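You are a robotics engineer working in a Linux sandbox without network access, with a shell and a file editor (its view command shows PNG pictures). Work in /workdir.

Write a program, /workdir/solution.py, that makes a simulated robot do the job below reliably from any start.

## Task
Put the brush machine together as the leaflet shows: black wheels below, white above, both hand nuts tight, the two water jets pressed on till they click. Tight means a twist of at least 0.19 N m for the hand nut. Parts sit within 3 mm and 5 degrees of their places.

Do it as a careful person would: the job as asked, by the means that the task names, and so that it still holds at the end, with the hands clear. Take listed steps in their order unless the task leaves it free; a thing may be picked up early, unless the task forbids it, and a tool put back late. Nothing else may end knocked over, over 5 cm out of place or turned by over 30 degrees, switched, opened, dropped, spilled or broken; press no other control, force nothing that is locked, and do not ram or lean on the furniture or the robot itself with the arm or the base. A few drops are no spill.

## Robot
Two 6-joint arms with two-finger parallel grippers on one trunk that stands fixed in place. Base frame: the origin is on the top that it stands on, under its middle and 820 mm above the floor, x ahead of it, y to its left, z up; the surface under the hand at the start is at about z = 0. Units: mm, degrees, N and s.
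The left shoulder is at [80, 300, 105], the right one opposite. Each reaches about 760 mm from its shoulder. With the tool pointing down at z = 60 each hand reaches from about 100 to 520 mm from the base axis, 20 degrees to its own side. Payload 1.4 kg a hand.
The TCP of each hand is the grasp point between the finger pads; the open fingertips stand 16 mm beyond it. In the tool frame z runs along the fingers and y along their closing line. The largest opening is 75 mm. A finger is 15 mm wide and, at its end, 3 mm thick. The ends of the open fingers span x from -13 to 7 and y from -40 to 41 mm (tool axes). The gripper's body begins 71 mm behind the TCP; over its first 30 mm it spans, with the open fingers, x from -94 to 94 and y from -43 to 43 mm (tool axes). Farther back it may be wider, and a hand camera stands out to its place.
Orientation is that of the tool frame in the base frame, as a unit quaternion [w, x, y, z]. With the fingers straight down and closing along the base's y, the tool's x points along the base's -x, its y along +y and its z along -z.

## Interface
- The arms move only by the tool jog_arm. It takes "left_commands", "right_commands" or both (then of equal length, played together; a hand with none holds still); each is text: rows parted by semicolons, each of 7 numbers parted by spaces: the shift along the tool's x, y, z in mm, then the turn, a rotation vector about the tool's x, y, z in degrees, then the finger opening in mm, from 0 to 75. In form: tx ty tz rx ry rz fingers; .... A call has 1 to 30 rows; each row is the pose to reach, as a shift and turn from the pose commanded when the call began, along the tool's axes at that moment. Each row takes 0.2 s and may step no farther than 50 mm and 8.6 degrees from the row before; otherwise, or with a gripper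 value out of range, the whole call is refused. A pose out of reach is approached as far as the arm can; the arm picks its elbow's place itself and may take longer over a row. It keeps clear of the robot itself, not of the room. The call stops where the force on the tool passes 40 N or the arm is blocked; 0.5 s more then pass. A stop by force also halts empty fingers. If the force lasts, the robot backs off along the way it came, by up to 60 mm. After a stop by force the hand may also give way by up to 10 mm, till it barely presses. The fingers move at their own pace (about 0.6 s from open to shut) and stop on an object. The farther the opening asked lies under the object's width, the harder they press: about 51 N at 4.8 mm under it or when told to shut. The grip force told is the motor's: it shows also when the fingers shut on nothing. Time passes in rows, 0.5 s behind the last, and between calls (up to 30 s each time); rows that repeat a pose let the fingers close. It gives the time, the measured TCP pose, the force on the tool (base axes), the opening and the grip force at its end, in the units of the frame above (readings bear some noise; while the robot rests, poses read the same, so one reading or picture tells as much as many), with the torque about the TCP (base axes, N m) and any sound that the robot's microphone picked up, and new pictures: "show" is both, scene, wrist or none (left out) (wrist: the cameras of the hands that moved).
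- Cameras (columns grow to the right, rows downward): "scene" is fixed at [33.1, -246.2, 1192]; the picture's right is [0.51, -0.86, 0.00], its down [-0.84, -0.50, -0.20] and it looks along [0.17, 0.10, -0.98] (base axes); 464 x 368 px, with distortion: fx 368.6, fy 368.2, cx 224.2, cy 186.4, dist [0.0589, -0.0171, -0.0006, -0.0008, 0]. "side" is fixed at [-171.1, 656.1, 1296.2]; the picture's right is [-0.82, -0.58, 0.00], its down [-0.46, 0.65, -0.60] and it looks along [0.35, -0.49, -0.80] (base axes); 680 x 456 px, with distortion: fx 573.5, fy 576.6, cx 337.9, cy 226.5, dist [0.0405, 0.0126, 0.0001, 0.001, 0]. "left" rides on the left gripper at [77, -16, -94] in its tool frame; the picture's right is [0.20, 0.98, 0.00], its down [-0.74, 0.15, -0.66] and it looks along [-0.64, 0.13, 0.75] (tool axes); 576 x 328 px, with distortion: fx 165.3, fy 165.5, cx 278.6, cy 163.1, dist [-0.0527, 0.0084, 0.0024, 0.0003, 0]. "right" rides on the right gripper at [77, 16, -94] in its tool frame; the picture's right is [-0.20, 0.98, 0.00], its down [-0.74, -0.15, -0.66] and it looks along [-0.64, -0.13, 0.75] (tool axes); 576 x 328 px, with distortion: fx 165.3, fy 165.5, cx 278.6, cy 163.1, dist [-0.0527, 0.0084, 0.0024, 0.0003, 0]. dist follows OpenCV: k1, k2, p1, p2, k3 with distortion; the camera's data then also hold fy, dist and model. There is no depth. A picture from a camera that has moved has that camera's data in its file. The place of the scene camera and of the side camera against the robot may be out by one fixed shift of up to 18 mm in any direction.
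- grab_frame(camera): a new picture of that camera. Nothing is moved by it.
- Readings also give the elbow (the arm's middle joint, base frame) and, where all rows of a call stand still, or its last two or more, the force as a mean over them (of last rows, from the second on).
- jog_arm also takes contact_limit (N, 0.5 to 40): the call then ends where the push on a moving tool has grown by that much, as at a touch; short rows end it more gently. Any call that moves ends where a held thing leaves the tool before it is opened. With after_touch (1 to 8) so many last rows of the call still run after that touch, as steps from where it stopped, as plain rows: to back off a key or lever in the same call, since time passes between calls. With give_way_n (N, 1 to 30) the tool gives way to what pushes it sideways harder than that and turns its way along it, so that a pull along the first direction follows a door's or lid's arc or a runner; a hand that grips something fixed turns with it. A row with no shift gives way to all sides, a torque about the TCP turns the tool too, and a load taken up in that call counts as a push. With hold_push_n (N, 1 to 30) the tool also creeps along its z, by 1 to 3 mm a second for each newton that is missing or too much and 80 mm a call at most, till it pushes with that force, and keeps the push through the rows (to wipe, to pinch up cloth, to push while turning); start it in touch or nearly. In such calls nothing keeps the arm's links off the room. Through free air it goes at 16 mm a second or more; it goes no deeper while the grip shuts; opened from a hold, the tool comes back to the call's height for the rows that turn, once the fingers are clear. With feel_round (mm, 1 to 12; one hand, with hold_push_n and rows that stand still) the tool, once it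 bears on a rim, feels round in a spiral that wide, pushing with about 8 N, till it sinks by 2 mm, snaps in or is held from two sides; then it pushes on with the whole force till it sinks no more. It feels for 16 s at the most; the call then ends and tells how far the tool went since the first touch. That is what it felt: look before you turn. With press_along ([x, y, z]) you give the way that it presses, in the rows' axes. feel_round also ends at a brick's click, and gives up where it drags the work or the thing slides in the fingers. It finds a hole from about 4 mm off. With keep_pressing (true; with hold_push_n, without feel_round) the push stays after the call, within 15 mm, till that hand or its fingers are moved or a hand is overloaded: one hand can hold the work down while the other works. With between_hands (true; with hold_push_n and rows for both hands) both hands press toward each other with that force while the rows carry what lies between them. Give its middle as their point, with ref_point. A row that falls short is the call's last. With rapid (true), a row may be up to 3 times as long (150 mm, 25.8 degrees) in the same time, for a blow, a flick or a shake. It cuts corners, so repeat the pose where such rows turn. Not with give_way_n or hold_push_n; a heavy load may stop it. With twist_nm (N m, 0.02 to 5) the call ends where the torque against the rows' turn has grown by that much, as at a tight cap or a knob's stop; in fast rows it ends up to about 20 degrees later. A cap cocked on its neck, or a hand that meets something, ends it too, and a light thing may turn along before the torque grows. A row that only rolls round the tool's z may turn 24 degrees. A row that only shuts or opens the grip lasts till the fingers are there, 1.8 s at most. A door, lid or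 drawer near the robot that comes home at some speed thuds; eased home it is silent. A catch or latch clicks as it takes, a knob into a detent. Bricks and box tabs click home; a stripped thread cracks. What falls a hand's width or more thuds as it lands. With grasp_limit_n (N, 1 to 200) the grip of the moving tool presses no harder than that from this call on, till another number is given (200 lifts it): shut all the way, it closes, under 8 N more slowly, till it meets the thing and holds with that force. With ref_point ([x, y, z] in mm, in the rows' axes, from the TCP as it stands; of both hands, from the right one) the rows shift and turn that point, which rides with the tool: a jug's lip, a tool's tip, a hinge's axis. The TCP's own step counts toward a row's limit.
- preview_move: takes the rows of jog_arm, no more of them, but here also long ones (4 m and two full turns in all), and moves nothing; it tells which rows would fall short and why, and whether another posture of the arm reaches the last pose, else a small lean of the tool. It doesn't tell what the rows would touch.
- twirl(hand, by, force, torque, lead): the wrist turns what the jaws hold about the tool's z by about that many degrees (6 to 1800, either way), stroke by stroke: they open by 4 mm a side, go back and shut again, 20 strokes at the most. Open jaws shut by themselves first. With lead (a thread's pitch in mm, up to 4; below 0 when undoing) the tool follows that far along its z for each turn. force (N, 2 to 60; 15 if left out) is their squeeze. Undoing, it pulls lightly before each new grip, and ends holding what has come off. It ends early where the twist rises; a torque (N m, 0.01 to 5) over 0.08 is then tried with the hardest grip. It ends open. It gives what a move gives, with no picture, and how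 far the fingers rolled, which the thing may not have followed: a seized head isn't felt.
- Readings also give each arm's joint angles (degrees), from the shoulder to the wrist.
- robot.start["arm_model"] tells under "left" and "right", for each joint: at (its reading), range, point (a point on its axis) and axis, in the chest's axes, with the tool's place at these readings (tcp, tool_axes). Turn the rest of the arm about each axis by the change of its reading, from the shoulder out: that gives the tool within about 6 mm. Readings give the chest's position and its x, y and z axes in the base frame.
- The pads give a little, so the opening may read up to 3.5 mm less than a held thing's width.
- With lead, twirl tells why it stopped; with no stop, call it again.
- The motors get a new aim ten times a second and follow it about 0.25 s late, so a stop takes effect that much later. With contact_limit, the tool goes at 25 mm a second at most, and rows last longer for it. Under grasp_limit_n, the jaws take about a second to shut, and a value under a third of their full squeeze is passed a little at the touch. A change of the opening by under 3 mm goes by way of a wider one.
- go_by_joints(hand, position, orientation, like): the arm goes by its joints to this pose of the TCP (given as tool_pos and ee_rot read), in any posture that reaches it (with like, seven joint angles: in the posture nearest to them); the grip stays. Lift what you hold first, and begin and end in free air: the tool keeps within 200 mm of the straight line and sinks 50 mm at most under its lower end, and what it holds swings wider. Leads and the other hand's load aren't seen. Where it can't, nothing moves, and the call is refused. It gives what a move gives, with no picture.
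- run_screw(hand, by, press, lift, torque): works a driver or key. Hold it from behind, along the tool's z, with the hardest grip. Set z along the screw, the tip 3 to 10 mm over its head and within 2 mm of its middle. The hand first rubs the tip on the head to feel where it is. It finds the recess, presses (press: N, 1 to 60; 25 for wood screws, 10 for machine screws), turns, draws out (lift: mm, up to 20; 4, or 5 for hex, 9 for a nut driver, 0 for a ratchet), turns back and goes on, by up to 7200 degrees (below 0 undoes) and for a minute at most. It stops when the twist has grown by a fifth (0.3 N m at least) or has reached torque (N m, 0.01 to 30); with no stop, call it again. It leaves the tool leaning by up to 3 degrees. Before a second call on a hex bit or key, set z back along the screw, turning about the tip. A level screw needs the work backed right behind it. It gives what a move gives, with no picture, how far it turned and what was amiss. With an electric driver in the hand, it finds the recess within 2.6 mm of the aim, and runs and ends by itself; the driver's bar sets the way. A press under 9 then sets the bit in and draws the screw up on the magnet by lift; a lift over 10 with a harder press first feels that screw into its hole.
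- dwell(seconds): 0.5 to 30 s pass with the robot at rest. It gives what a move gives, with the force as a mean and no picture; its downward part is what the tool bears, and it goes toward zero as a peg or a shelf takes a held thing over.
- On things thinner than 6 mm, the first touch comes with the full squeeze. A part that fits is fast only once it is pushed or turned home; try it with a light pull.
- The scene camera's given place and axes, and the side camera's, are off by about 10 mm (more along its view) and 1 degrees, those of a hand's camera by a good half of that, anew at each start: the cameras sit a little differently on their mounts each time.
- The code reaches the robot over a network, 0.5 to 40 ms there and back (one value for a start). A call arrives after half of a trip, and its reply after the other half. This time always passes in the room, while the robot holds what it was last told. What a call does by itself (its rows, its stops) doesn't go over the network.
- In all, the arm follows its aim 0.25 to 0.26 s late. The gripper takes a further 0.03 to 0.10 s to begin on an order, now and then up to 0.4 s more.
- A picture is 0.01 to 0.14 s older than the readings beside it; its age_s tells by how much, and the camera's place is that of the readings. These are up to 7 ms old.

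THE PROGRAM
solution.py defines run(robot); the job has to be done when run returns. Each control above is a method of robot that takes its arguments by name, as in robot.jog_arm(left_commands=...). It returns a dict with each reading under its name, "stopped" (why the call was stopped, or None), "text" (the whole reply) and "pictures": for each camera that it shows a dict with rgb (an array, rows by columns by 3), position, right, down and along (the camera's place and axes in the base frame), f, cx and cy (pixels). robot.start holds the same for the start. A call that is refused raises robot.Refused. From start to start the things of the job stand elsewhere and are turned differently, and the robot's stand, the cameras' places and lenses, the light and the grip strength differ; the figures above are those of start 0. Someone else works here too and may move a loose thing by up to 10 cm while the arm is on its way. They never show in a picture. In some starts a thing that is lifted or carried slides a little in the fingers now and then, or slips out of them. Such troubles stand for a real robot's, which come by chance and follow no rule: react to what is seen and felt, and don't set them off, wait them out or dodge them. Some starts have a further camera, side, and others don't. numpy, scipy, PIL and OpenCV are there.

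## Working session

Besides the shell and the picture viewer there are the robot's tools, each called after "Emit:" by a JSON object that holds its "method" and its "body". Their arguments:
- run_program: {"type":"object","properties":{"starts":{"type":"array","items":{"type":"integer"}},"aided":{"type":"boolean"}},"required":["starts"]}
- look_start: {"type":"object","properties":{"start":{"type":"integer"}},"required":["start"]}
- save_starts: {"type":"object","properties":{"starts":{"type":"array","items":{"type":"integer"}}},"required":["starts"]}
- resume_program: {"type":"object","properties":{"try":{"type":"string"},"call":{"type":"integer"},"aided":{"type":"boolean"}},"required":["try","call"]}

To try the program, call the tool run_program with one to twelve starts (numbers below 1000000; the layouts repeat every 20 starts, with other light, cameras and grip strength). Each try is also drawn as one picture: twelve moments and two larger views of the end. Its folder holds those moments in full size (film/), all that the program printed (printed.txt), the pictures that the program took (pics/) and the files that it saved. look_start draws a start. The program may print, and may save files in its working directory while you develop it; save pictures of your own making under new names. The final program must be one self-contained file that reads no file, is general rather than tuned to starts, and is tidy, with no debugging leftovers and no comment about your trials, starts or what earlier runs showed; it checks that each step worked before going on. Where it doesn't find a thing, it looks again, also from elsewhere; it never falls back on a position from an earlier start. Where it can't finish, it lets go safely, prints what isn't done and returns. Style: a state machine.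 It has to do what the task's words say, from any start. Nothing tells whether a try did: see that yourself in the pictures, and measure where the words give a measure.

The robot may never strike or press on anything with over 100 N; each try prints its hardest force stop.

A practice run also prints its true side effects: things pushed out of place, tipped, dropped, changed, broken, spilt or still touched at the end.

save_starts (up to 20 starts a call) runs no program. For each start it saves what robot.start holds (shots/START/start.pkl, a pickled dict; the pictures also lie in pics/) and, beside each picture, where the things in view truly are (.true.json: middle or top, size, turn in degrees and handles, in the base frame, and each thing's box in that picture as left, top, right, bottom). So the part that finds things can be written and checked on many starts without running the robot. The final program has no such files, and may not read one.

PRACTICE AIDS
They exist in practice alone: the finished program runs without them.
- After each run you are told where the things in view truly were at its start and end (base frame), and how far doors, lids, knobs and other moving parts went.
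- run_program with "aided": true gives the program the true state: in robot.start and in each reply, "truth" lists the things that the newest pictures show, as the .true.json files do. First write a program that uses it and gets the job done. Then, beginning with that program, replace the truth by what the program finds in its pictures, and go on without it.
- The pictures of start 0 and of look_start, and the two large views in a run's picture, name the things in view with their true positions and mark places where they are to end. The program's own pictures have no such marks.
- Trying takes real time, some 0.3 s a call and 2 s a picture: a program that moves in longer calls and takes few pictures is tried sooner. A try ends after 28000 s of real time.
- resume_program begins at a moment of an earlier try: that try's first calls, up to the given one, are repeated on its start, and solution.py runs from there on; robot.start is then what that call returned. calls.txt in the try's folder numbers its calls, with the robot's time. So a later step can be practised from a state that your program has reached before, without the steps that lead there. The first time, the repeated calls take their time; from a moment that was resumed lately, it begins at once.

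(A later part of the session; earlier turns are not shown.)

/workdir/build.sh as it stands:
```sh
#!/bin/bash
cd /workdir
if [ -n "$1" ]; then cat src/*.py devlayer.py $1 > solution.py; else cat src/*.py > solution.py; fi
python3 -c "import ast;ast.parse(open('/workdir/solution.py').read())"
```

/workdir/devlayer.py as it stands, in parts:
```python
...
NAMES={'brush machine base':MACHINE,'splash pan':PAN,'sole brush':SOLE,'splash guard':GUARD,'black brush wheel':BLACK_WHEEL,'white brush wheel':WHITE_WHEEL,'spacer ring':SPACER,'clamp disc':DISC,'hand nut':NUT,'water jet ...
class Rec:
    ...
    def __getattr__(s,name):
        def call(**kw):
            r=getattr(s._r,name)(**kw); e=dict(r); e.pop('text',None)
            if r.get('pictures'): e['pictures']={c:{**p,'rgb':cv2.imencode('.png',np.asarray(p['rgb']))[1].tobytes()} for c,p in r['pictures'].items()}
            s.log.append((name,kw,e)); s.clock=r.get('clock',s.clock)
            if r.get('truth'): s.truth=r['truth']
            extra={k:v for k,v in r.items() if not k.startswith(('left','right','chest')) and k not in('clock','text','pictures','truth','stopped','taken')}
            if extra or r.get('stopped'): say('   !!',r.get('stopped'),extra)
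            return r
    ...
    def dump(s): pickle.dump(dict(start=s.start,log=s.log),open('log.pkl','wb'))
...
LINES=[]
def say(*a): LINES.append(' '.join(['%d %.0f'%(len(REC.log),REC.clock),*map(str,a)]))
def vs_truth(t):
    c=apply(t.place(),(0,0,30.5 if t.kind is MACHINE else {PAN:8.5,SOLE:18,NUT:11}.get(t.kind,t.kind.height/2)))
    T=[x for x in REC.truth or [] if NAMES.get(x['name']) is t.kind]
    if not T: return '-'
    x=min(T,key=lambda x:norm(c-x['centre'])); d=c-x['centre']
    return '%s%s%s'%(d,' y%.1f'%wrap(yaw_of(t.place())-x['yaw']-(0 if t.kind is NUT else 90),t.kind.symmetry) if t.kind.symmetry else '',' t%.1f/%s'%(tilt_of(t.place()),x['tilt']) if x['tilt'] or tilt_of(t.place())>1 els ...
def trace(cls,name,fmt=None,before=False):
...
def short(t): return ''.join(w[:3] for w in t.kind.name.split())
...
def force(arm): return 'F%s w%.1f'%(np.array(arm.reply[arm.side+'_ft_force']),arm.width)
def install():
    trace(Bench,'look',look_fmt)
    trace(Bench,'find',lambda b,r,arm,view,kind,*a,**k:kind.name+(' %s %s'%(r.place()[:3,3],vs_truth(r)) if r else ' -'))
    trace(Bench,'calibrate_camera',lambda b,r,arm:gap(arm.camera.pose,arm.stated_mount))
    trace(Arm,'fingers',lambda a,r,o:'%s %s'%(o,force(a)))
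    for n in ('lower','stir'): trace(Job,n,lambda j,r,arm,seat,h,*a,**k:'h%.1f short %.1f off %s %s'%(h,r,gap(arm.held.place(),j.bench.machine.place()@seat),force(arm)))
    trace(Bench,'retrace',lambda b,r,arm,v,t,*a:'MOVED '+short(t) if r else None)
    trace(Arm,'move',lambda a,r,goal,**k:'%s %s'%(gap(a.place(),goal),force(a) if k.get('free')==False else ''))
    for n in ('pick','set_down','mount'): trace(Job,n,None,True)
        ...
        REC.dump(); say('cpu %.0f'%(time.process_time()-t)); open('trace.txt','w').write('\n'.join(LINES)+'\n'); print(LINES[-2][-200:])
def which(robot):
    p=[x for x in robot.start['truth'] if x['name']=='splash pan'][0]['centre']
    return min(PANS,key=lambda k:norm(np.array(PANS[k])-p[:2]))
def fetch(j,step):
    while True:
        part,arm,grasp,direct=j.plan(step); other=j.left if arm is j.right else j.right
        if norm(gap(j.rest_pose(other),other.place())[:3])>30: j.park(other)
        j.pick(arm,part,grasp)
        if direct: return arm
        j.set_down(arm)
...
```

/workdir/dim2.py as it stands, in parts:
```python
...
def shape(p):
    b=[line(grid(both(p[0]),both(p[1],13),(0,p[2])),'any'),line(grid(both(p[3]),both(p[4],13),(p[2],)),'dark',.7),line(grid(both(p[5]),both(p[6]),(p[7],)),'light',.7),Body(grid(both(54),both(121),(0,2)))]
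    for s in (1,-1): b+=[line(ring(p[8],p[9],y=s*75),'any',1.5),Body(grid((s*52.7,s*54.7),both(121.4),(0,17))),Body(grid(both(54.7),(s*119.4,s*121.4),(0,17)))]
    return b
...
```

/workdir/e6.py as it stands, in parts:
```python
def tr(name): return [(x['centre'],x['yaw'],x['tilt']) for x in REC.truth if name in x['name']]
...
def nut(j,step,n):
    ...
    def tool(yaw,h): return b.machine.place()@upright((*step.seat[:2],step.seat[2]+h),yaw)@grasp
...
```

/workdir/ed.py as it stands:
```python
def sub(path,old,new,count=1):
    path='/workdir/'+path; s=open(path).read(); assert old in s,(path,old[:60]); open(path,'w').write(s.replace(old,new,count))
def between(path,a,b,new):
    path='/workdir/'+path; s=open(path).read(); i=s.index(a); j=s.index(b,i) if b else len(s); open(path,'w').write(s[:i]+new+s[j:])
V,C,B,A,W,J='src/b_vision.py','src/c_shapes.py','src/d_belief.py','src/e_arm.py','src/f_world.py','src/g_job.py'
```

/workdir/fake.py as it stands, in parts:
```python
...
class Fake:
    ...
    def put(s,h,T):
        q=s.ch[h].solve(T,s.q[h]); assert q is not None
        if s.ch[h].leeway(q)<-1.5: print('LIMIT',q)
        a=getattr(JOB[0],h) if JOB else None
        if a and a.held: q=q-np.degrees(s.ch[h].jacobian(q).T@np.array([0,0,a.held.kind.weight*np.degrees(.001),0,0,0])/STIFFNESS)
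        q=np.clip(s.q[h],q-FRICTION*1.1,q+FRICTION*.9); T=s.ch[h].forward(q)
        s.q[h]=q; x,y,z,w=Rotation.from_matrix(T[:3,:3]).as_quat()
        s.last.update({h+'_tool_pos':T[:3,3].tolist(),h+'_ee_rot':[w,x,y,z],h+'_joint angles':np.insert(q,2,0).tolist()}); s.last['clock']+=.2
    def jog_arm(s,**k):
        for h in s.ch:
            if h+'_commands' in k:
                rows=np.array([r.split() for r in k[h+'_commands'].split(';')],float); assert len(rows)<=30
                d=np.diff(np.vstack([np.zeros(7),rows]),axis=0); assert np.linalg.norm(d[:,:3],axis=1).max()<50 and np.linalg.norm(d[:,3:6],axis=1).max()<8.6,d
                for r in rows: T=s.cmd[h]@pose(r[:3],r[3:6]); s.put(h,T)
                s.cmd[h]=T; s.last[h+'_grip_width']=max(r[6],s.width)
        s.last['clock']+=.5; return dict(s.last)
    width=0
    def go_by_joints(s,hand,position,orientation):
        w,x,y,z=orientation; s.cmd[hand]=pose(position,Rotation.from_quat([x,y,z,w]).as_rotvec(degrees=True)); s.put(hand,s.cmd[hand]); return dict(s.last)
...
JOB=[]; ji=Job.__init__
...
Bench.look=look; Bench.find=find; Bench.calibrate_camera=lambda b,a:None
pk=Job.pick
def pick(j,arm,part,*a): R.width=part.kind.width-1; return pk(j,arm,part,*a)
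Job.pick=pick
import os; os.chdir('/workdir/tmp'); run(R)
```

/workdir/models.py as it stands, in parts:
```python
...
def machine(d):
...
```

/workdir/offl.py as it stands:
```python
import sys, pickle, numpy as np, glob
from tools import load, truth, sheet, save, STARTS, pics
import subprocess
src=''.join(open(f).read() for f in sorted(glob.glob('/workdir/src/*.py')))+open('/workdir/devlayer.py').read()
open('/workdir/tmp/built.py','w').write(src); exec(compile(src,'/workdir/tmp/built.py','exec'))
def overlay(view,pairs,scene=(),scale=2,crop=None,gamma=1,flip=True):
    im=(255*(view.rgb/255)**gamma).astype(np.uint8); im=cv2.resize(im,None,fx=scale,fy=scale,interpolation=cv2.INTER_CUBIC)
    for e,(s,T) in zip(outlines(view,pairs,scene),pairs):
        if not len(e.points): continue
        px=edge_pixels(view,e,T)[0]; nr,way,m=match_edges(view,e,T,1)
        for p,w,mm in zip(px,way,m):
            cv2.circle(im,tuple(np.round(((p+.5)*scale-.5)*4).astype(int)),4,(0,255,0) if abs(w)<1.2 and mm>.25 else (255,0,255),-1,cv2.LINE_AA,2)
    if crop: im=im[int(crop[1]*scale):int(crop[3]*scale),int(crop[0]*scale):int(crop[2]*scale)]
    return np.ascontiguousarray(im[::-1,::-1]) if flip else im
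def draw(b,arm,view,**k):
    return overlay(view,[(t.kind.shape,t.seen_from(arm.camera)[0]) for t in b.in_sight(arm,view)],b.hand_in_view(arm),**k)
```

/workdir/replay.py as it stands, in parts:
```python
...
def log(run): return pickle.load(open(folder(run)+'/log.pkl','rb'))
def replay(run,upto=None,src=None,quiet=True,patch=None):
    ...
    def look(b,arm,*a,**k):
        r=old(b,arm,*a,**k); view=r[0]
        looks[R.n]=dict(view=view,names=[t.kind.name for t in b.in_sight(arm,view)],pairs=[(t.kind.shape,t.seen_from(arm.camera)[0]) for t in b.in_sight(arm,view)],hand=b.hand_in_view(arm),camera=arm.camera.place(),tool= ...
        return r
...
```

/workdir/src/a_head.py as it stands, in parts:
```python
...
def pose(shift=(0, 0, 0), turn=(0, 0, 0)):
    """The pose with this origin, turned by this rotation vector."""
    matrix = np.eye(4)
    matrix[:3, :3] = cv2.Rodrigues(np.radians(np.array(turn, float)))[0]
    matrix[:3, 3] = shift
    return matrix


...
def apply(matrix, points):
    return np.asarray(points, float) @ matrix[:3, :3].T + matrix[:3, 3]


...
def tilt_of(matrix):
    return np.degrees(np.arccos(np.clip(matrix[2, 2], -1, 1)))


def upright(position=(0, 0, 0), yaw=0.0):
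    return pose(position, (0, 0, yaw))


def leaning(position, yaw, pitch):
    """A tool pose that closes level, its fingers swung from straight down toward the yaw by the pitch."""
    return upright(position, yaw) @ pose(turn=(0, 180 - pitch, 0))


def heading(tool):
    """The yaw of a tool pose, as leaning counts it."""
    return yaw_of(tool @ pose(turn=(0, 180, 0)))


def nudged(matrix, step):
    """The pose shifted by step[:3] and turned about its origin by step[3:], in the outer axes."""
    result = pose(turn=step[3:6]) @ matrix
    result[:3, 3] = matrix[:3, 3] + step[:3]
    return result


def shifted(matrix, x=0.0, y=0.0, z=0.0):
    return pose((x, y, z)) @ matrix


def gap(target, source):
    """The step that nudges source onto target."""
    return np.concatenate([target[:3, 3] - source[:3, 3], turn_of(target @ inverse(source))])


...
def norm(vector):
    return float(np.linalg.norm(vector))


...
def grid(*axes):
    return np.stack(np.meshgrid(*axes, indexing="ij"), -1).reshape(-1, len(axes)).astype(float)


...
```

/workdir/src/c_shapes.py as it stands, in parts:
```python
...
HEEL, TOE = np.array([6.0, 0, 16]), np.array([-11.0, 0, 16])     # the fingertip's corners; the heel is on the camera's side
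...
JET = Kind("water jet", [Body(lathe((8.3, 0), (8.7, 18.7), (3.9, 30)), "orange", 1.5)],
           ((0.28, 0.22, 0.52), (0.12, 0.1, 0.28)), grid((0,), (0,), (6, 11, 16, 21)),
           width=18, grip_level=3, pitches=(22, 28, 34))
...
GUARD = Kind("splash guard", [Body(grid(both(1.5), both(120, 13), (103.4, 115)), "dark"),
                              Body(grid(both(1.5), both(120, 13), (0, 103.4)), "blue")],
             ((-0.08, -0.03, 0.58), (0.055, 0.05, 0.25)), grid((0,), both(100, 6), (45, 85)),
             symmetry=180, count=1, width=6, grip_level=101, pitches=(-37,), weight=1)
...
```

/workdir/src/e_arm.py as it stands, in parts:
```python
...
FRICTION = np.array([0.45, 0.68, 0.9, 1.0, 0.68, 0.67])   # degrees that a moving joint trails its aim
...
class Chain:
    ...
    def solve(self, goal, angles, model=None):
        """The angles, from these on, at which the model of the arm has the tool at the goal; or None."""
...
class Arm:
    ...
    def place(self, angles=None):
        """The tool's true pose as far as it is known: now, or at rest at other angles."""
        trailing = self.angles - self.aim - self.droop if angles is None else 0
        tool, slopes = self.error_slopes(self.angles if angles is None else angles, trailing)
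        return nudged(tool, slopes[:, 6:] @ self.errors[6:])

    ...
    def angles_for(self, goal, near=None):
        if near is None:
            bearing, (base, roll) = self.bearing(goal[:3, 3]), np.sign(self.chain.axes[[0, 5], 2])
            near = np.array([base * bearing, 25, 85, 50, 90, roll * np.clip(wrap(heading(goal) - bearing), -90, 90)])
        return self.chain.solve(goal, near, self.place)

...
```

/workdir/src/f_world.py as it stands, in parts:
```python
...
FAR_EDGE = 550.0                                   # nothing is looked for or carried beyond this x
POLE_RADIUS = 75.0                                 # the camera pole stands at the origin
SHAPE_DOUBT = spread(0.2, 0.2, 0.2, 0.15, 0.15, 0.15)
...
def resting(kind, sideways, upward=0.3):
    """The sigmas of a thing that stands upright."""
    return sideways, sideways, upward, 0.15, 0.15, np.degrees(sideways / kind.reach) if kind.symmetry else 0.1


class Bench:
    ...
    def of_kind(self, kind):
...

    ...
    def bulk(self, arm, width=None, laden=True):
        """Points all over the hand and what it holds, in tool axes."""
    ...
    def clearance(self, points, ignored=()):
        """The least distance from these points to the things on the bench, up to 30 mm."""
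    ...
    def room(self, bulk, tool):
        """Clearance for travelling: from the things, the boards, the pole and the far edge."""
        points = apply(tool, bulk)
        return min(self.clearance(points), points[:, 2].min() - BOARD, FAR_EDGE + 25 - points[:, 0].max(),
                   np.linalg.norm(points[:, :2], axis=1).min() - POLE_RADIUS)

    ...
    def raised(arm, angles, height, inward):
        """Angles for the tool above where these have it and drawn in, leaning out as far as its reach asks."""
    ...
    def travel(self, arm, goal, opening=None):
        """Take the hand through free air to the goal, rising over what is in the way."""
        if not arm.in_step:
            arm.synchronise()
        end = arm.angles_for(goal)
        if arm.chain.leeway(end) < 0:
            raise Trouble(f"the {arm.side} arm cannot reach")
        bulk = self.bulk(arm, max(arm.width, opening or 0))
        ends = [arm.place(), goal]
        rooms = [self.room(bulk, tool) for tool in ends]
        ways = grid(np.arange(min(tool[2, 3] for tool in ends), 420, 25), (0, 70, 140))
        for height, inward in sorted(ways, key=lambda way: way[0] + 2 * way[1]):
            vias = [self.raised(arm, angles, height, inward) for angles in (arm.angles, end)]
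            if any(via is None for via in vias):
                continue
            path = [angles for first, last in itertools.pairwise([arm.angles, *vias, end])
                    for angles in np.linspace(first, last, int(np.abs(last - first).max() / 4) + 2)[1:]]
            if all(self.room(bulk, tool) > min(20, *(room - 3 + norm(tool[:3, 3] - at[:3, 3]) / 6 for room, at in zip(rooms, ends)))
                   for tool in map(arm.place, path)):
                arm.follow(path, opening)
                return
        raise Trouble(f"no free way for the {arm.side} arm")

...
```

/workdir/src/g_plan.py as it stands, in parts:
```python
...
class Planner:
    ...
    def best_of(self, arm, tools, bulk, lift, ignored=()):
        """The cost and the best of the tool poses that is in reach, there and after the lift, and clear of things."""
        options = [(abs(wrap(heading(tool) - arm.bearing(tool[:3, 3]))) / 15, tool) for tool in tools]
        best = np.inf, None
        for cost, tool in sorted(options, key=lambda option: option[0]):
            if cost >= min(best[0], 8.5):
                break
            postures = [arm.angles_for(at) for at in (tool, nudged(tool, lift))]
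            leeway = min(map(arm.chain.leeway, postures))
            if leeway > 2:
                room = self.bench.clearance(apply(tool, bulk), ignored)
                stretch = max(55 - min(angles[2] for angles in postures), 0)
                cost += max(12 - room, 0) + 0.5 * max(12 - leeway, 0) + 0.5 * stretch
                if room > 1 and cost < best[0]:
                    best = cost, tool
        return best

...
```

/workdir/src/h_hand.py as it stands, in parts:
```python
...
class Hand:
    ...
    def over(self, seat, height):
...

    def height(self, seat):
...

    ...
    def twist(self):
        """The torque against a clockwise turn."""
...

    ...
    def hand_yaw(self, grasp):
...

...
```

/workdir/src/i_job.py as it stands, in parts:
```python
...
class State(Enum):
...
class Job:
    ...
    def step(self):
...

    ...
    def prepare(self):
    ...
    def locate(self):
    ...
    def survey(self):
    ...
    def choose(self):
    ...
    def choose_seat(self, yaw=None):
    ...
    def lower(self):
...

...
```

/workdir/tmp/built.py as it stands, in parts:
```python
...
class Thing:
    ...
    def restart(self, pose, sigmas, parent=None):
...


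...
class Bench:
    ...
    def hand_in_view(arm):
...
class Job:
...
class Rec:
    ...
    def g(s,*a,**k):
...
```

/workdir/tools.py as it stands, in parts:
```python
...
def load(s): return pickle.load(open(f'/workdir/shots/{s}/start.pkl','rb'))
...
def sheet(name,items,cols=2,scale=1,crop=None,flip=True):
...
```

```bash
cd /workdir && python3 - <<'E'
from ed import *
between('devlayer.py','def install():','def which','''def tr(name): return [(x['centre'],x['yaw'],x['tilt']) for x in REC.truth or [] if name in x['name']]
def near_truth(t):
    T=[x for x in REC.truth or [] if NAMES.get(x['name']) is t.kind]
    if not T: return ''
    x=min(T,key=lambda x:norm(apply(t.place(),(0,0,t.kind.height/2))-x['centre'])); return 'T%s y%s t%s'%(np.array(x['centre']),x['yaw'],x['tilt'])
def install():
    global print
    trace(Bench,'look',look_fmt)
    trace(Bench,'find',lambda b,r,arm,view,kind,*a,**k:kind.name+(' %s %s'%(r.place()[:3,3],vs_truth(r)) if r else ' -'))
    trace(Bench,'calibrate_camera',lambda b,r,arm:gap(arm.camera.pose,arm.stated_mount))
    trace(Arm,'fingers',lambda a,r,o:'%s %s'%(o,force(a)))
    for n in ('lower','stir'): trace(Hand,n,lambda j,r,seat,h,*a,**k:'to %.1f %s h %.1f off %s %s %s'%(h,a or k or '',j.height(seat),gap(j.arm.held.place(),j.bench.machine.place()@seat),force(j.arm),near_truth(j.arm.held)))
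    trace(Hand,'swing',lambda j,r,nut,grasp,a,b,*c,**k:'%.0f>%.0f at %.1f h %.1f tw %.2f %s %s'%(a,b,j.hand_yaw(grasp),nut.pose[2,3]-109,j.twist(),force(j.arm),near_truth(nut)) if k else None)
    trace(Bench,'retrace',lambda b,r,arm,v,t,*a:'MOVED '+short(t) if r else None)
    trace(Arm,'settle',lambda a,r,goal,**k:'%s droop %s'%(gap(a.place(),goal),a.droop*10))
    trace(Planner,'plan',lambda p,r,*a:'%s %s direct %s at %s head %.0f pitch %.0f q %s'%(short(r.part),r.arm.side,r.direct,r.part.place()[:3,3],heading(r.part.place()@r.grasp),180-tilt_of(r.grasp),r.arm.angles_for(r.part.place()@r.grasp).round()))
    trace(Planner,'stroke_for',lambda p,r,*a:np.array(r))
    for st in State:
        if st is not State.DONE: trace(Job,st.name.lower(),None,True)
    real=print
    def both(*a): say('TROUBLE',*a); real('%d %.0f'%(len(REC.log),REC.clock),*a)
    print=both
def run(robot):
    global REC
    REC=Rec(robot); install(); t=time.process_time()
    try: dev_run(REC)
    except Exception: print(traceback.format_exc()[-500:])
    finally:
        REC.dump(); say('cpu %.0f'%(time.process_time()-t)); open('trace.txt','w').write('\\n'.join(LINES)+'\\n')
''')
between('devlayer.py','def fetch(','PANS=','')
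sub('devlayer.py','''            r=getattr(s._r,name)(**kw); e=dict(r)''','''            try: r=getattr(s._r,name)(**kw)
            except s.Refused as x: s.log.append((name,kw,{'refused':str(x)})); raise
            e=dict(r)''')
sub('devlayer.py',"not k.startswith(('left','right','chest'))","not k.startswith(('left','right','chest','stopped'))")
sub('fake.py','def go_by_joints(s,hand,position,orientation):','def go_by_joints(s,hand,position,orientation,like):')
sub('fake.py',"a=getattr(JOB[0],h)","a=getattr(JOB[0].bench,h)")
sub('fake.py',"s.last['clock']+=.5;","s.last['clock']+=.5; s.last['heard']='snap' if JOB[0].to_do and JOB[0].step.kind is JET else ''; s.last['right_wrist_torque']=[0,0,2.5];")
between('fake.py','pk=Job.pick','import os','''pk=Hand.grip
def pick(j,part,*a): R.width=part.kind.width-1; return pk(j,part,*a)
Hand.grip=pick
''')
sub('fake.py',"q=np.clip(s.q[h],q-FRICTION*1.1,q+FRICTION*.9)","q=np.clip(s.q[h],q-FRICTION*1.05,q+FRICTION*.95)")
sub('replay.py',"b.hand_in_view(arm)","(getattr(b,'hands_in_view',None) or b.hand_in_view)(arm)")
E
cat > full.py <<'E'
def dev_run(robot):
    Job(robot).run()
E
./build.sh full.py && time python3 fake.py 14 && grep -E "plan|TROUBLE|stroke|cpu" tmp/trace.txt | sed -E 's/ +/ /g; s/\[ /[/g; s/\. / /g; s/\.\]/]/g' | cut -c1-160
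```

```text
724 1308 bring: no free way for the right arm
724 1308 set_down: no free way for the right arm
724 1308 set_down: no free way for the right arm
724 1308 set_down: no free way for the right arm
724 1308 set_down: no free way for the right arm
724 1308 set_down: no free way for the right arm
724 1308 set_down: no free way for the right arm
724 1308 set_down: no free way for the right arm
724 1308 give_up: no free way for the right arm
725 1314 Not done: splash guard
37 68 plan splpan left direct False at [440 339 12] head 8 pitch 14 q [-6 25 95 46 91 2]
54 99 plan splpan right direct True at [224.7 56.4 -0 ] head 90 pitch 32 q [61 14 116 21 74 -25]
88 166 plan solbru right direct True at [424 -361 12] head 0 pitch 25 q [-10 13 113 30 86 -9]
111 206 plan watjet right direct True at [263 187 12] head 68 pitch 28 q [67 44 67 41 89 -0]
133 241 plan watjet right direct True at [255 242 12] head 68 pitch 34 q [70 50 57 38 90 2]
156 279 plan blawhe left direct True at [336 269 12] head -7 pitch 44 q [6 -26 150 12 89 -1]
186 330 plan blawhe left direct False at [319 387 12] head 23 pitch 14 q [-18 1 120 45 91 4]
203 363 plan blawhe right direct True at [224.5 56.2 0 ] head 65 pitch 38 q [65 6 123 12 89 0]
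234 421 plan sparin left direct True at [236 375 12] head 23 pitch 44 q [-22 -55 164 28 91 0]
261 468 plan sparin right direct True at [246 306 12] head 68 pitch 44 q [73 57 50 29 93 5]
289 519 plan whiwhe right direct True at [429 -449 12] head -15 pitch 32 q [-23 11 112 25 86 -7]
315 563 plan whiwhe right direct True at [429 -554 12] head -30 pitch 32 q [-35 22 99 28 88 -4]
341 609 plan cladis right direct True at [331 -456 12] head -15 pitch 32 q [-32 -4 134 19 81 -15]
364 647 plan cladis right direct True at [331 -376 12] head 0 pitch 32 q [-19 -11 140 21 80 -16]
387 686 plan hannut right direct True at [267 -476 12] head -30 pitch 36 q [-43 -18 146 17 83 -11]
397 705 stroke_for [30 -80]
550 987 plan hannut right direct True at [267 -556 12] head -30 pitch 36 q [-55 -3 134 16 76 -22]
561 1008 stroke_for [5 -105]
713 1287 plan splgua right direct True at [519 -466 12] head 90 pitch 37 q [-14 47 53 70 126 -107]
724 1308 TROUBLE bring: no free way for the right arm
724 1308 TROUBLE set_down: no free way for the right arm
724 1308 TROUBLE set_down: no free way for the right arm
724 1308 TROUBLE set_down: no free way for the right arm
724 1308 TROUBLE set_down: no free way for the right arm
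724 1308 TROUBLE set_down: no free way for the right arm
724 1308 TROUBLE set_down: no free way for the right arm
724 1308 TROUBLE set_down: no free way for the right arm
724 1308 TROUBLE give_up: no free way for the right arm
725 1314 TROUBLE Not done: splash guard
725 1314 cpu 75
real	1m0.120s
user	1m15.423s
sys	0m0.169s
```

```bash
cd /workdir && cat > e7.py <<'E'
def dev_run(robot):
    j=Job(robot); b=j.bench
    j.prepare(); j.locate(); j.survey()
    for s in j.to_do[:-1]:
        p=[t for t in b.of_kind(s.kind) if not t.parent][0]; p.restart(upright(s.seat),resting(s.kind,.5),b.machine); j.mounted[s]=p
    j.to_do=j.to_do[-1:]
    j.choose(); j.pick(); j.choose_seat(); h=j.hand; arm=h.arm; goal=h.over(j.seat,65); bulk=b.bulk(arm)
    end=arm.angles_for(goal); print(arm.angles,end,b.room(bulk,arm.place()),b.room(bulk,goal))
    for height in (180,230,255,280):
        for inward in (0,70):
            vias=[b.raised(arm,a,height,inward) for a in (arm.angles,end)]
            if any(v is None for v in vias): print(height,inward,vias); continue
            path=[angles for first, last in itertools.pairwise([arm.angles, *vias, end]) for angles in np.linspace(first, last, int(np.abs(last - first).max() / 4) + 2)[1:]]
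            print(height,inward,[arm.place(v)[:3,3] for v in vias],[int(b.room(bulk,arm.place(a))) for a in path])
    P=arm.place()
    for sh in np.linspace(0,1,11):
        for z in (0,30,60,90):
            t=nudged(P,gap(goal,P)*sh); t=shifted(t,z=min(z,goal[2,3]-t[2,3])); a=arm.angles_for(t)
            print('%.1f'%sh,z,t[:3,3],a,int(b.room(bulk,t))) if z in(0,90) else 0
E
./build.sh e7.py && python3 fake.py 14
```

```text
47 88 [ -14.5   35.9   61.4   64.8  124.2 -107.5] [ 13.5  14.2  72.3  75.6  55.8 106.1] 26.485207753408986 14.765348302439634
47 88 180 0 [array([ 503.3, -550.3,  180. ]), array([409. , -81.6, 267. ])] [26, 23, 21, 18, 7, -3, -14, -24, -33, -42, -50, -58, -65, -72, -78, -83, -88, -93, -96, -99, -102, -104, -105, -106, -106, -106, -105, -103, -101, -99, -96, -92, -88, -83, -77, -71, -65, -57, -50, -41, -32, -23, -13, -2, 8, 19, 30, 30, 30, 25, 17, 11, 5, 10, 14, 14]
47 88 180 70 [array([ 442.3, -515.9,  180. ]), array([ 349.7, -118.8,  267. ])] [30, 30, 30, 30, 22, 12, 20, 27, 30, 30, 30, 30, 30, 30, 22, 14, 7, 0, -6, -11, -17, -21, -25, -29, -31, -34, -35, -36, -37, -36, -35, -34, -32, -29, -26, -22, -18, -13, -10, -10, -7, -4, -1, 3, 6, 6, 8, 6, 6, 7, 4, 0, -2, -7, -7, -9, -10, -10, -9, 3, 16, 14]
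47 88 230 0 [array([ 503.3, -550.3,  230. ]), array([409. , -81.6, 267. ])] [25, 24, 24, 25, 26, 23, 21, 18, 7, -3, -14, -24, -33, -42, -50, -58, -65, -72, -78, -84, -89, -93, -97, -100, -102, -104, -106, -106, -106, -106, -105, -104, -101, -99, -96, -92, -88, -83, -77, -71, -65, -58, -50, -41, -32, -23, -13, -2, 8, 19, 30, 30, 30, 25, 17, 11, 7, 11, 14, 14]
47 88 230 70 [array([ 442.3, -515.9,  230. ]), array([ 349.7, -118.8,  267. ])] [30, 30, 30, 21, 28, 30, 30, 30, 30, 30, 30, 30, 24, 16, 8, 1, -4, -10, -15, -19, -23, -27, -29, -31, -33, -34, -34, -34, -33, -31, -29, -27, -24, -20, -15, -10, -8, -10, -6, -2, 5, 9, 11, 12, 8, 11, 12, 8, 6, 0, -2, -5, -10, -7, -10, -10, -9, 3, 16, 14]
47 88 255 0 [array([ 503.3, -550.3,  255. ]), array([409. , -81.6, 267. ])] [25, 25, 27, 24, 16, 5, -4, -14, -23, -32, -40, -48, -55, -62, -69, -74, -79, -84, -88, -92, -95, -98, -100, -101, -102, -103, -103, -102, -101, -100, -98, -96, -93, -89, -85, -81, -75, -70, -64, -57, -49, -41, -33, -23, -14, -3, 7, 18, 30, 30, 30, 26, 18, 11, 7, 11, 14, 14]
47 88 255 70 [array([ 442.3, -515.9,  255. ]), array([ 349.7, -118.8,  267. ])] [30, 30, 30, 21, 30, 30, 30, 30, 30, 30, 30, 30, 24, 16, 8, 1, -4, -10, -15, -19, -23, -27, -29, -31, -33, -34, -34, -34, -33, -31, -29, -27, -24, -20, -15, -10, -9, -9, -3, 4, 7, 11, 13, 12, 14, 15, 12, 12, 8, 2, -2, -6, -9, -6, -10, -10, -9, 3, 16, 14]
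47 88 280 0 [array([ 503.3, -550.3,  280. ]), array([409. , -81.6, 280. ])] [24, 22, 22, 23, 24, 27, 24, 16, 5, -4, -14, -24, -33, -41, -49, -56, -63, -69, -75, -80, -85, -89, -93, -96, -99, -101, -102, -103, -104, -104, -104, -103, -101, -99, -97, -94, -90, -86, -82, -77, -71, -64, -58, -50, -42, -33, -24, -14, -4, 6, 18, 30, 30, 30, 30, 19, 18, 21, 24, 27, 21, 14]
47 88 280 70 [array([ 442.3, -515.9,  280. ]), array([ 349.7, -118.8,  280. ])] [30, 30, 30, 30, 30, 30, 30, 30, 30, 30, 30, 30, 30, 30, 23, 15, 8, 1, -4, -10, -15, -20, -24, -27, -30, -32, -34, -35, -35, -35, -34, -32, -30, -27, -24, -20, -16, -11, -5, 0, 2, 8, 14, 18, 25, 23, 20, 22, 19, 16, 12, 5, 1, -2, -8, -5, -9, -10, -8, 3, 16, 14]
47 88 0.0 0 [ 503.8 -549.4  178. ] [ -14.4   35.9   61.4   64.8  124.2 -107.5] 26
47 88 0.0 90 [ 503.8 -549.4  267. ] None 26
47 88 0.1 0 [ 494.3 -502.6  186.9] [ -10.6   18.5   87.5   46.8  121.  -123.9] 3
47 88 0.1 90 [ 494.3 -502.6  267. ] [ -10.5   21.2   65.5   66.2  121.  -123.8] 17
47 88 0.2 0 [ 484.8 -455.8  195.8] [  -7.5    5.5  103.7   35.8  115.5 -139.6] -15
47 88 0.2 90 [ 484.8 -455.8  267. ] [  -7.4    6.4   86.5   52.1  115.5 -139.6] 16
47 88 0.3 0 [ 475.3 -409.1  204.7] [  -5.3   -4.7  113.9   30.   107.8 -154.5] -16
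47 88 0.3 90 [ 475.3 -409.1  267. ] [  -5.3   -4.2   99.3   44.2  107.8 -154.5] 16
47 88 0.4 0 [ 465.9 -362.3  213.6] [  -4.   -12.   119.4   28.5   98.4 -168.8] -6
47 88 0.4 90 [ 465.9 -362.3  267. ] [  -4.   -11.4  106.7   40.5   98.4 -168.8] 19
47 88 0.5 0 [ 456.4 -315.5  222.5] [ -3.3 -16.  120.7  30.2  88.1 177.3] 9
47 88 0.5 90 [ 456.4 -315.5  267. ] [ -3.3 -15.2 110.   40.2  88.1 177.3] 24
47 88 0.6 0 [ 446.9 -268.7  231.4] [ -2.3 -16.3 118.4  34.5  78.1 163.4] -3
47 88 0.6 90 [ 446.9 -268.7  267. ] [ -2.3 -15.5 109.7  42.4  78.1 163.4] 8
47 88 0.7 0 [ 437.4 -221.9  240.3] [ -0.4 -13.2 112.7  41.   69.4 149.3] 1
47 88 0.7 90 [ 437.4 -221.9  267. ] [ -0.4 -12.4 106.   46.9  69.4 149.3] 3
47 88 0.8 0 [ 427.9 -175.2  249.2] [  3.   -7.  103.7  49.7  62.6 135. ] -6
47 88 0.8 90 [ 427.9 -175.2  267. ] [  3.   -6.4  99.   53.8  62.6 135. ] -4
47 88 0.9 0 [ 418.5 -128.4  258.1] [  7.7   2.   90.8  61.   58.2 120.6] 0
47 88 0.9 90 [ 418.5 -128.4  267. ] [  7.7   2.4  88.3  63.1  58.2 120.6] 2
47 88 1.0 0 [409.  -81.6 267. ] [ 13.5  14.2  72.3  75.6  55.8 106.1] 14
47 88 1.0 90 [409.  -81.6 267. ] [ 13.5  14.2  72.3  75.6  55.8 106.1] 14
```

```bash
cd /workdir && cat > e7.py <<'E'
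def dev_run(robot):
    j=Job(robot); b=j.bench
    j.prepare(); j.locate(); j.survey()
    for s in j.to_do[:-1]:
        p=[t for t in b.of_kind(s.kind) if not t.parent][0]; p.restart(upright(s.seat),resting(s.kind,.5),b.machine); j.mounted[s]=p
    j.to_do=j.to_do[-1:]; arm=b.right; g=b.of_kind(GUARD)[0]
    for pitch in (-30,-37,-44,-50):
      for s in (-85,-60):
        grasp=upright(yaw=90) @ leaning((s, 0, 101), 0, pitch) @ pose(-TOE); bulk=np.vstack([b.bulk(arm,22)]); 
        out=[]
        for h in (0,25,50,65):
            for lean in (0,9,14) if h>=50 else (h/6,):
                t=nudged(b.machine.place()@pose((74,0,0)),(0,0,h,0,-lean,0))@grasp; a=arm.angles_for(t)
                out.append('h%d l%d: %.0f/%.0f r%.0f'%(h,lean,a[3],a[5],b.clearance(apply(t,bulk),[g])) if a is not None else '-')
        t=g.place()@grasp; a=arm.angles_for(t if heading(t)>0 else g.place()@upright(yaw=180)@grasp)
        print(pitch,s,a,' | '.join(out))
E
./build.sh e7.py && python3 fake.py 14
```

```text
37 68 -30 -85 [ -15.5   49.5   44.    77.8  119.2 -107.8] h0 l0: 109/-62 r24 | h25 l4: 109/-61 r30 | - | h50 l9: 109/-59 r28 | h50 l14: 101/-57 r21 | - | h65 l9: 115/-59 r30 | h65 l14: 105/-57 r30
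37 68 -30 -60 [ -12.6   47.9   46.9   78.2  119.5 -104.5] h0 l0: 115/-59 r17 | h25 l4: 115/-57 r22 | - | h50 l9: 115/-55 r30 | h50 l14: 105/-53 r19 | - | h65 l9: 125/-55 r30 | h65 l14: 110/-53 r30
37 68 -37 -85 [ -13.7   46.6   53.    70.4  126.1 -107. ] h0 l0: 112/-58 r21 | h25 l4: 113/-56 r26 | - | h50 l9: 113/-54 r28 | h50 l14: 105/-52 r21 | - | h65 l9: 119/-54 r30 | h65 l14: 110/-52 r30
37 68 -37 -60 [ -10.7   45.7   54.4   72.   126.6 -103.4] h0 l0: 119/-55 r12 | h25 l4: 120/-53 r12 | - | h50 l9: 120/-50 r28 | h50 l14: 110/-48 r21 | - | - | h65 l14: 116/-48 r30
37 68 -44 -85 [ -12.    44.9   60.    63.7  133.1 -106.6] h0 l0: 115/-53 r17 | h25 l4: 117/-51 r17 | - | h50 l9: 117/-49 r23 | h50 l14: 110/-46 r20 | - | h65 l9: 123/-49 r30 | h65 l14: 115/-46 r30
37 68 -44 -60 [  -9.1   44.6   60.5   66.4  133.6 -102.5] h0 l0: 124/-50 r9 | h25 l4: 125/-48 r8 | - | h50 l9: 125/-45 r15 | h50 l14: 116/-42 r9 | - | - | h65 l14: 122/-42 r24
37 68 -50 -85 [ -10.9   44.1   65.2   58.1  139.1 -106.7] h0 l0: 119/-49 r11 | h25 l4: 120/-47 r11 | - | h50 l9: 121/-44 r18 | h50 l14: 115/-40 r12 | - | h65 l9: 127/-44 r25 | h65 l14: 119/-40 r22
37 68 -50 -60 [  -7.8   44.2   64.9   61.8  139.7 -102.1] h0 l0: 128/-46 r4 | h25 l4: 129/-43 r3 | - | h50 l9: 130/-40 r7 | h50 l14: 121/-37 r5 | - | - | h65 l14: 127/-37 r13
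```

```bash
cd /workdir && python3 - <<'E'
from replay import log
L=log('007_start7')['log']
for n in range(66,74):
    e=L[n-1][2]
    if 'right_tool_pos' in e: print(n,e['right_tool_pos'],e['right_joint angles'],[(t['centre'],t['yaw'],t['tilt']) for t in e['truth'] if 'guard' in t['name']])
E
cat g2.py
```

```text
66 [521.0, -550.3, 138.5] [-14.2, 41.4, 0.0, 59.9, 64.5, 125.6, -112.3] [([520.0, -467.0, 70.0], -90.0, 1)]
68 [509.5, -549.7, 176.6] [-14.8, 33.0, 0.0, 65.9, 60.3, 123.8, -112.9] [([516.0, -465.0, 104.0], -89.0, 6)]
69 [351.8, -354.7, 307.5] [-5.1, -6.8, 0.0, 72.2, 78.4, 93.5, -24.5] [([438.0, -325.0, 347.0], -140.0, 68)]
70 [332.2, -145.7, 368.1] [0.6, -8.6, 0.0, 79.9, 78.5, 43.1, 93.3] [([363.0, -219.0, 287.0], 89.0, 24)]
71 [410.9, -82.8, 278.8] [13.5, 10.5, 0.0, 74.6, 71.2, 55.5, 104.1] [([426.0, -170.0, 207.0], 88.0, 10)]
73 [406.4, -82.5, 265.5] [13.8, 9.6, 0.0, 78.2, 69.7, 55.8, 104.1] [([420.0, -171.0, 193.0], 88.0, 9)]
exec(open('offl.py').read())
class R: start=load(5)
j=Job(R); b=j.bench; a=j.right
b.machine=b.add(MACHINE,upright((354,-166,82)),[1]*6); g=b.add(GUARD,upright((519,-466,12)),[1]*6)
for y in (75,-75):
    for k,z in ((BLACK_WHEEL,18),(WHITE_WHEEL,66),(NUT,109)): b.add(k,upright((354,-166+y,82+z)),[1]*6)
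for pitch in (-36,-38,-40,-42):
  for s in (70,85,100,110):
    grasp=upright(yaw=90)@leaning((-s,0,102),0,pitch)@pose(-TOE)
    T=[G@grasp for G in (upright((519,-466,12)),upright((519,-466,57)),upright((428,-166,147),180),upright((428,-166,82),180))]
    print(pitch,s,[round(a.chain.leeway(a.angles_for(t))) for t in T],[round(b.clearance(apply(t,b.bulk(a,22)),[g])) for t in T],[round(j.awkwardness(a,t),1) for t in T],'palm',apply(grasp,[(-90,0,-65),(-94,0,-71)])[:,2]-115)
for pitch in (32,36,40,44,48):
  grasp=leaning((-3.5,0,4),0,pitch)@pose(-HEEL)
  for y in (75,-75):
    for z in (131,120,109):
        ok=[]
        for yaw in range(-90,140,5):
            t=upright((354,-166+y,82+z),yaw)@grasp; h=b.bulk(a,56)
            if a.chain.leeway(a.angles_for(t))>2 and b.clearance(apply(t,h[h[:,2]<-30]))>5: ok.append(yaw)
        print(pitch,y,z,ok[0],ok[-1],len(ok)*5-5,end=' | ')
  print()
```

View /workdir/runs/007_start7/film.png

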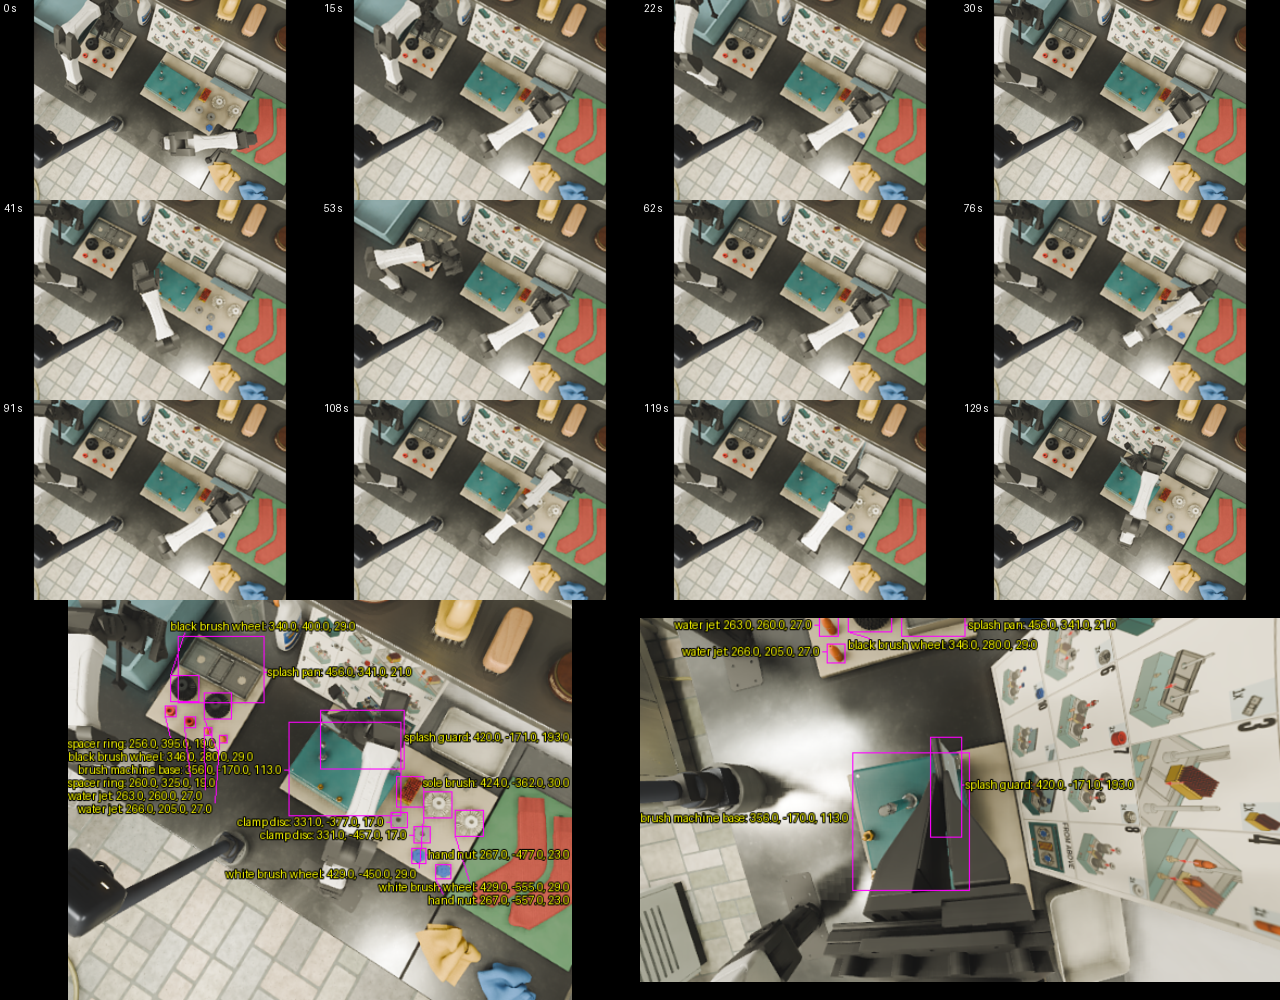

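```bash
cd /workdir && python3 - <<'E'
from ed import *
between(W,'        ways = grid(np.arange(min','            path = [angles for','''        ways = grid(np.arange(min(tool[2, 3] for tool in ends), 430, 25), (0, 70, 140), (0, 50, 100))
        for height, inward, rise in sorted(ways[ways[:, 2] <= ways[:, 1]], key=lambda way: way @ (1, 2, 1)):
            vias = [self.raised(arm, arm.angles, min(ends[0][2, 3] + rise, height), 0), self.raised(arm, arm.angles, height, inward),
                    self.raised(arm, end, height, inward), self.raised(arm, end, min(goal[2, 3] + rise, height), 0)]
            vias = vias if rise else vias[1:3]
            if any(via is None for via in vias):
                continue
''')
sub('src/g_plan.py','stretch = max(55 - min(angles[2] for angles in postures), 0)','stretch = max(abs(angles[2] - 100) - 45 for angles in postures)')
sub('src/g_plan.py','0.5 * stretch','0.6 * max(stretch, 0)')
E
cat > e7.py <<'E'
def dev_run(robot):
    j=Job(robot); b=j.bench
    j.prepare(); j.locate(); j.survey()
    for s in j.to_do[:-1]:
        p=[t for t in b.of_kind(s.kind) if not t.parent][0]; p.restart(upright(s.seat),resting(s.kind,.5),b.machine); j.mounted[s]=p
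    j.to_do=j.to_do[-1:]
    j.choose(); j.pick(); j.choose_seat(); h=j.hand; arm=h.arm; bulk=b.bulk(arm); M=b.machine.pose.copy(); q=arm.angles
    def follow(path,o): print(len(path),'top',max(arm.place(a)[2,3] for a in path),'tilt',max(tilt_of(arm.place(a)@arm.held.pose) for a in path),min(b.room(bulk,arm.place(a)) for a in path))
    arm.follow=follow
    for d in ((0,0,0,0,0,0),(12,5,0,0,0,3),(-12,-5,0,0,0,-3),(10,-8,0,0,0,-5),(0,10,0,0,0,6)):
        b.machine.pose=nudged(M,np.array(d)); t=time.process_time()
        try: j.choose_seat(); b.travel(arm,h.over(j.seat,65))
        except Trouble as e: print(d,e)
        print(time.process_time()-t)
E
./build.sh e7.py && python3 fake.py 14
```

```text
47 88 65 top 428.0353837860096 tilt 75.28141523153192 14.765595141465951
47 88 3.6554531599999995
47 88 66 top 403.03505677968315 tilt 74.84356383376098 14.765698044767902
47 88 3.1485815539999997
47 88 65 top 428.0353837860096 tilt 75.55434765967264 14.765502527004315
47 88 3.7055393300000006
47 88 66 top 428.0353837860096 tilt 77.12867199785387 14.765509426712327
47 88 3.829108763999999
47 88 63 top 428.0353837860096 tilt 73.50870633665613 14.765725704143222
47 88 4.01947444
```

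```bash
cd /workdir && python3 - <<'E'
from tools import *
s=load(0)
sheet('v.png',[(c,np.pad(np.asarray(s['pictures'][c]['rgb']),((0,456-len(s['pictures'][c]['rgb'])),(0,680-s['pictures'][c]['rgb'].shape[1]),(0,0)))) for c in ('scene','side')],2,1)
E
```

```text
(no output)
```

View /workdir/tmp/v.png

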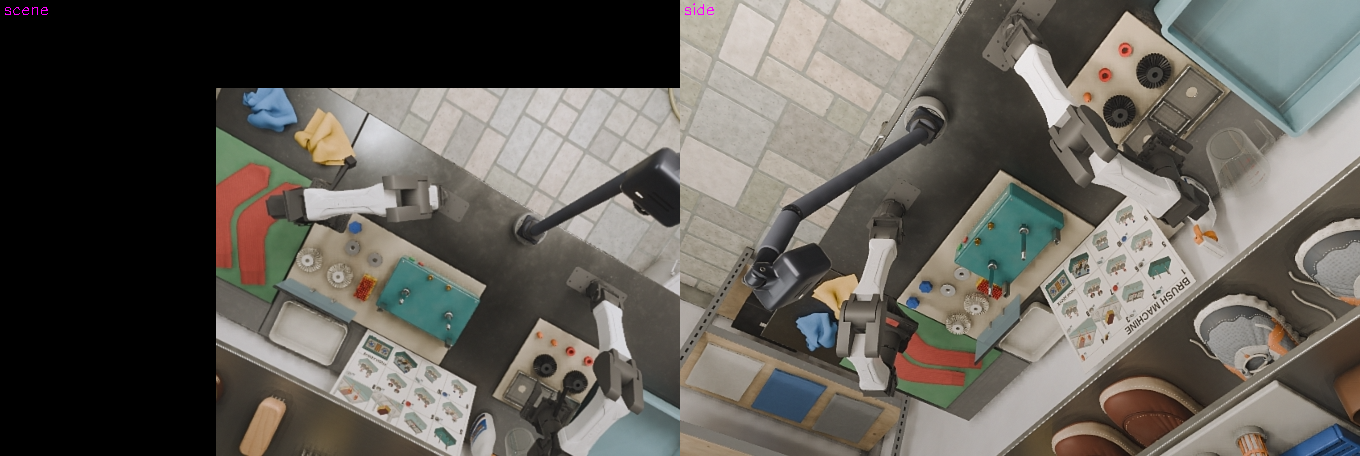

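```bash
cd /workdir && python3 - <<'E'
from tools import *
s=load(0)
def ray(c,u,v):
    p=s['pictures'][c]; return np.array(p['right'])*(u-p['cx'])/p['f']+np.array(p['down'])*(v-p['cy'])/p['f']+np.array(p['along'])
N=[];D=[]
for c,a,b in (('scene',(463,110),(259,0)),('side',(0,290),(354,0))):
    n=np.cross(ray(c,*a),ray(c,*b)); N.append(n); D.append(n@s['pictures'][c]['position'])
for y in (-300,0,300): print(np.linalg.solve(np.array(N+[[0,1,0]]),D+[y]))
for c,a in (('scene',(463,110)),('scene',(259,0))):
    for z in (300,400,500,600): r=ray(c,*a); o=np.array(s['pictures'][c]['position']); print(z,(o+r*(z-o[2])/r[2]).round())
E
```

```text
[ 495.29536328 -300.          558.84576641]
[541.61095926   0.         505.82692769]
[587.92655523 300.         452.80808896]
300 [ 678. -582.  300.]
400 [ 605. -545.  400.]
500 [ 533. -507.  500.]
600 [ 461. -469.  600.]
300 [693.  30. 300.]
400 [619.  -1. 400.]
500 [545. -32. 500.]
600 [471. -63. 600.]
```

```bash
cd /workdir && python3 - <<'E'
from tools import *
s=load(0)
def ray(c,u,v):
    p=s['pictures'][c]; return np.array(p['right'])*(u-p['cx'])/p['f']+np.array(p['down'])*(v-p['cy'])/p['f']+np.array(p['along'])
for c,a in (('side',(0,290)),('side',(354,0))):
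    for z in (400,500,600): r=ray(c,*a); o=np.array(s['pictures'][c]['position']); print(z,(o+r*(z-o[2])/r[2]).round())
from ed import *
sub(W,'POLE_RADIUS =','SHELF = (510.0, 450.0)                             # x and z beyond both of which the shelf hangs\nPOLE_RADIUS =')
sub(W,'the pole and the far edge','the far edge, the shelf and the pole')
sub(W,'''                   np.linalg.norm(points[:, :2], axis=1).min() - POLE_RADIUS)''','''                   (SHELF - points[:, ::2]).max(1).min(), np.linalg.norm(points[:, :2], axis=1).min() - POLE_RADIUS)''')
E
./build.sh e7.py && python3 fake.py 14
```

```text
400 [634. 575. 400.]
500 [544. 584. 500.]
600 [454. 593. 600.]
400 [ 639. -566.  400.]
500 [ 549. -429.  500.]
600 [ 458. -293.  600.]
47 88 (0, 0, 0, 0, 0, 0) no free way for the right arm
47 88 4.445809277
47 88 (12, 5, 0, 0, 0, 3) no free way for the right arm
47 88 3.9978234930000003
47 88 (-12, -5, 0, 0, 0, -3) no free way for the right arm
47 88 3.886730990000002
47 88 (10, -8, 0, 0, 0, -5) no free way for the right arm
47 88 3.8382850570000002
47 88 (0, 10, 0, 0, 0, 6) no free way for the right arm
47 88 4.126678083000002
```

```bash
cd /workdir && grep -n grab runs/007_start7/calls.txt | head -14 | cut -c1-40; python3 replay.py 007_start7 6,72 "scale=1.5,raw=1"
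```

```text
6:6 8.4 s grab_frame
8:8 9.7 s grab_frame
10:10 10.9 s grab_frame
12:12 12.4 s grab_frame
19:19 22.9 s grab_frame
21:21 24.2 s grab_frame
23:23 25.4 s grab_frame
25:25 27.2 s grab_frame
27:27 29.9 s grab_frame
29:29 35.5 s grab_frame
31:31 38.8 s grab_frame
33:33 41.2 s grab_frame
35:35 46.3 s grab_frame
38:38 53.5 s grab_frame
```

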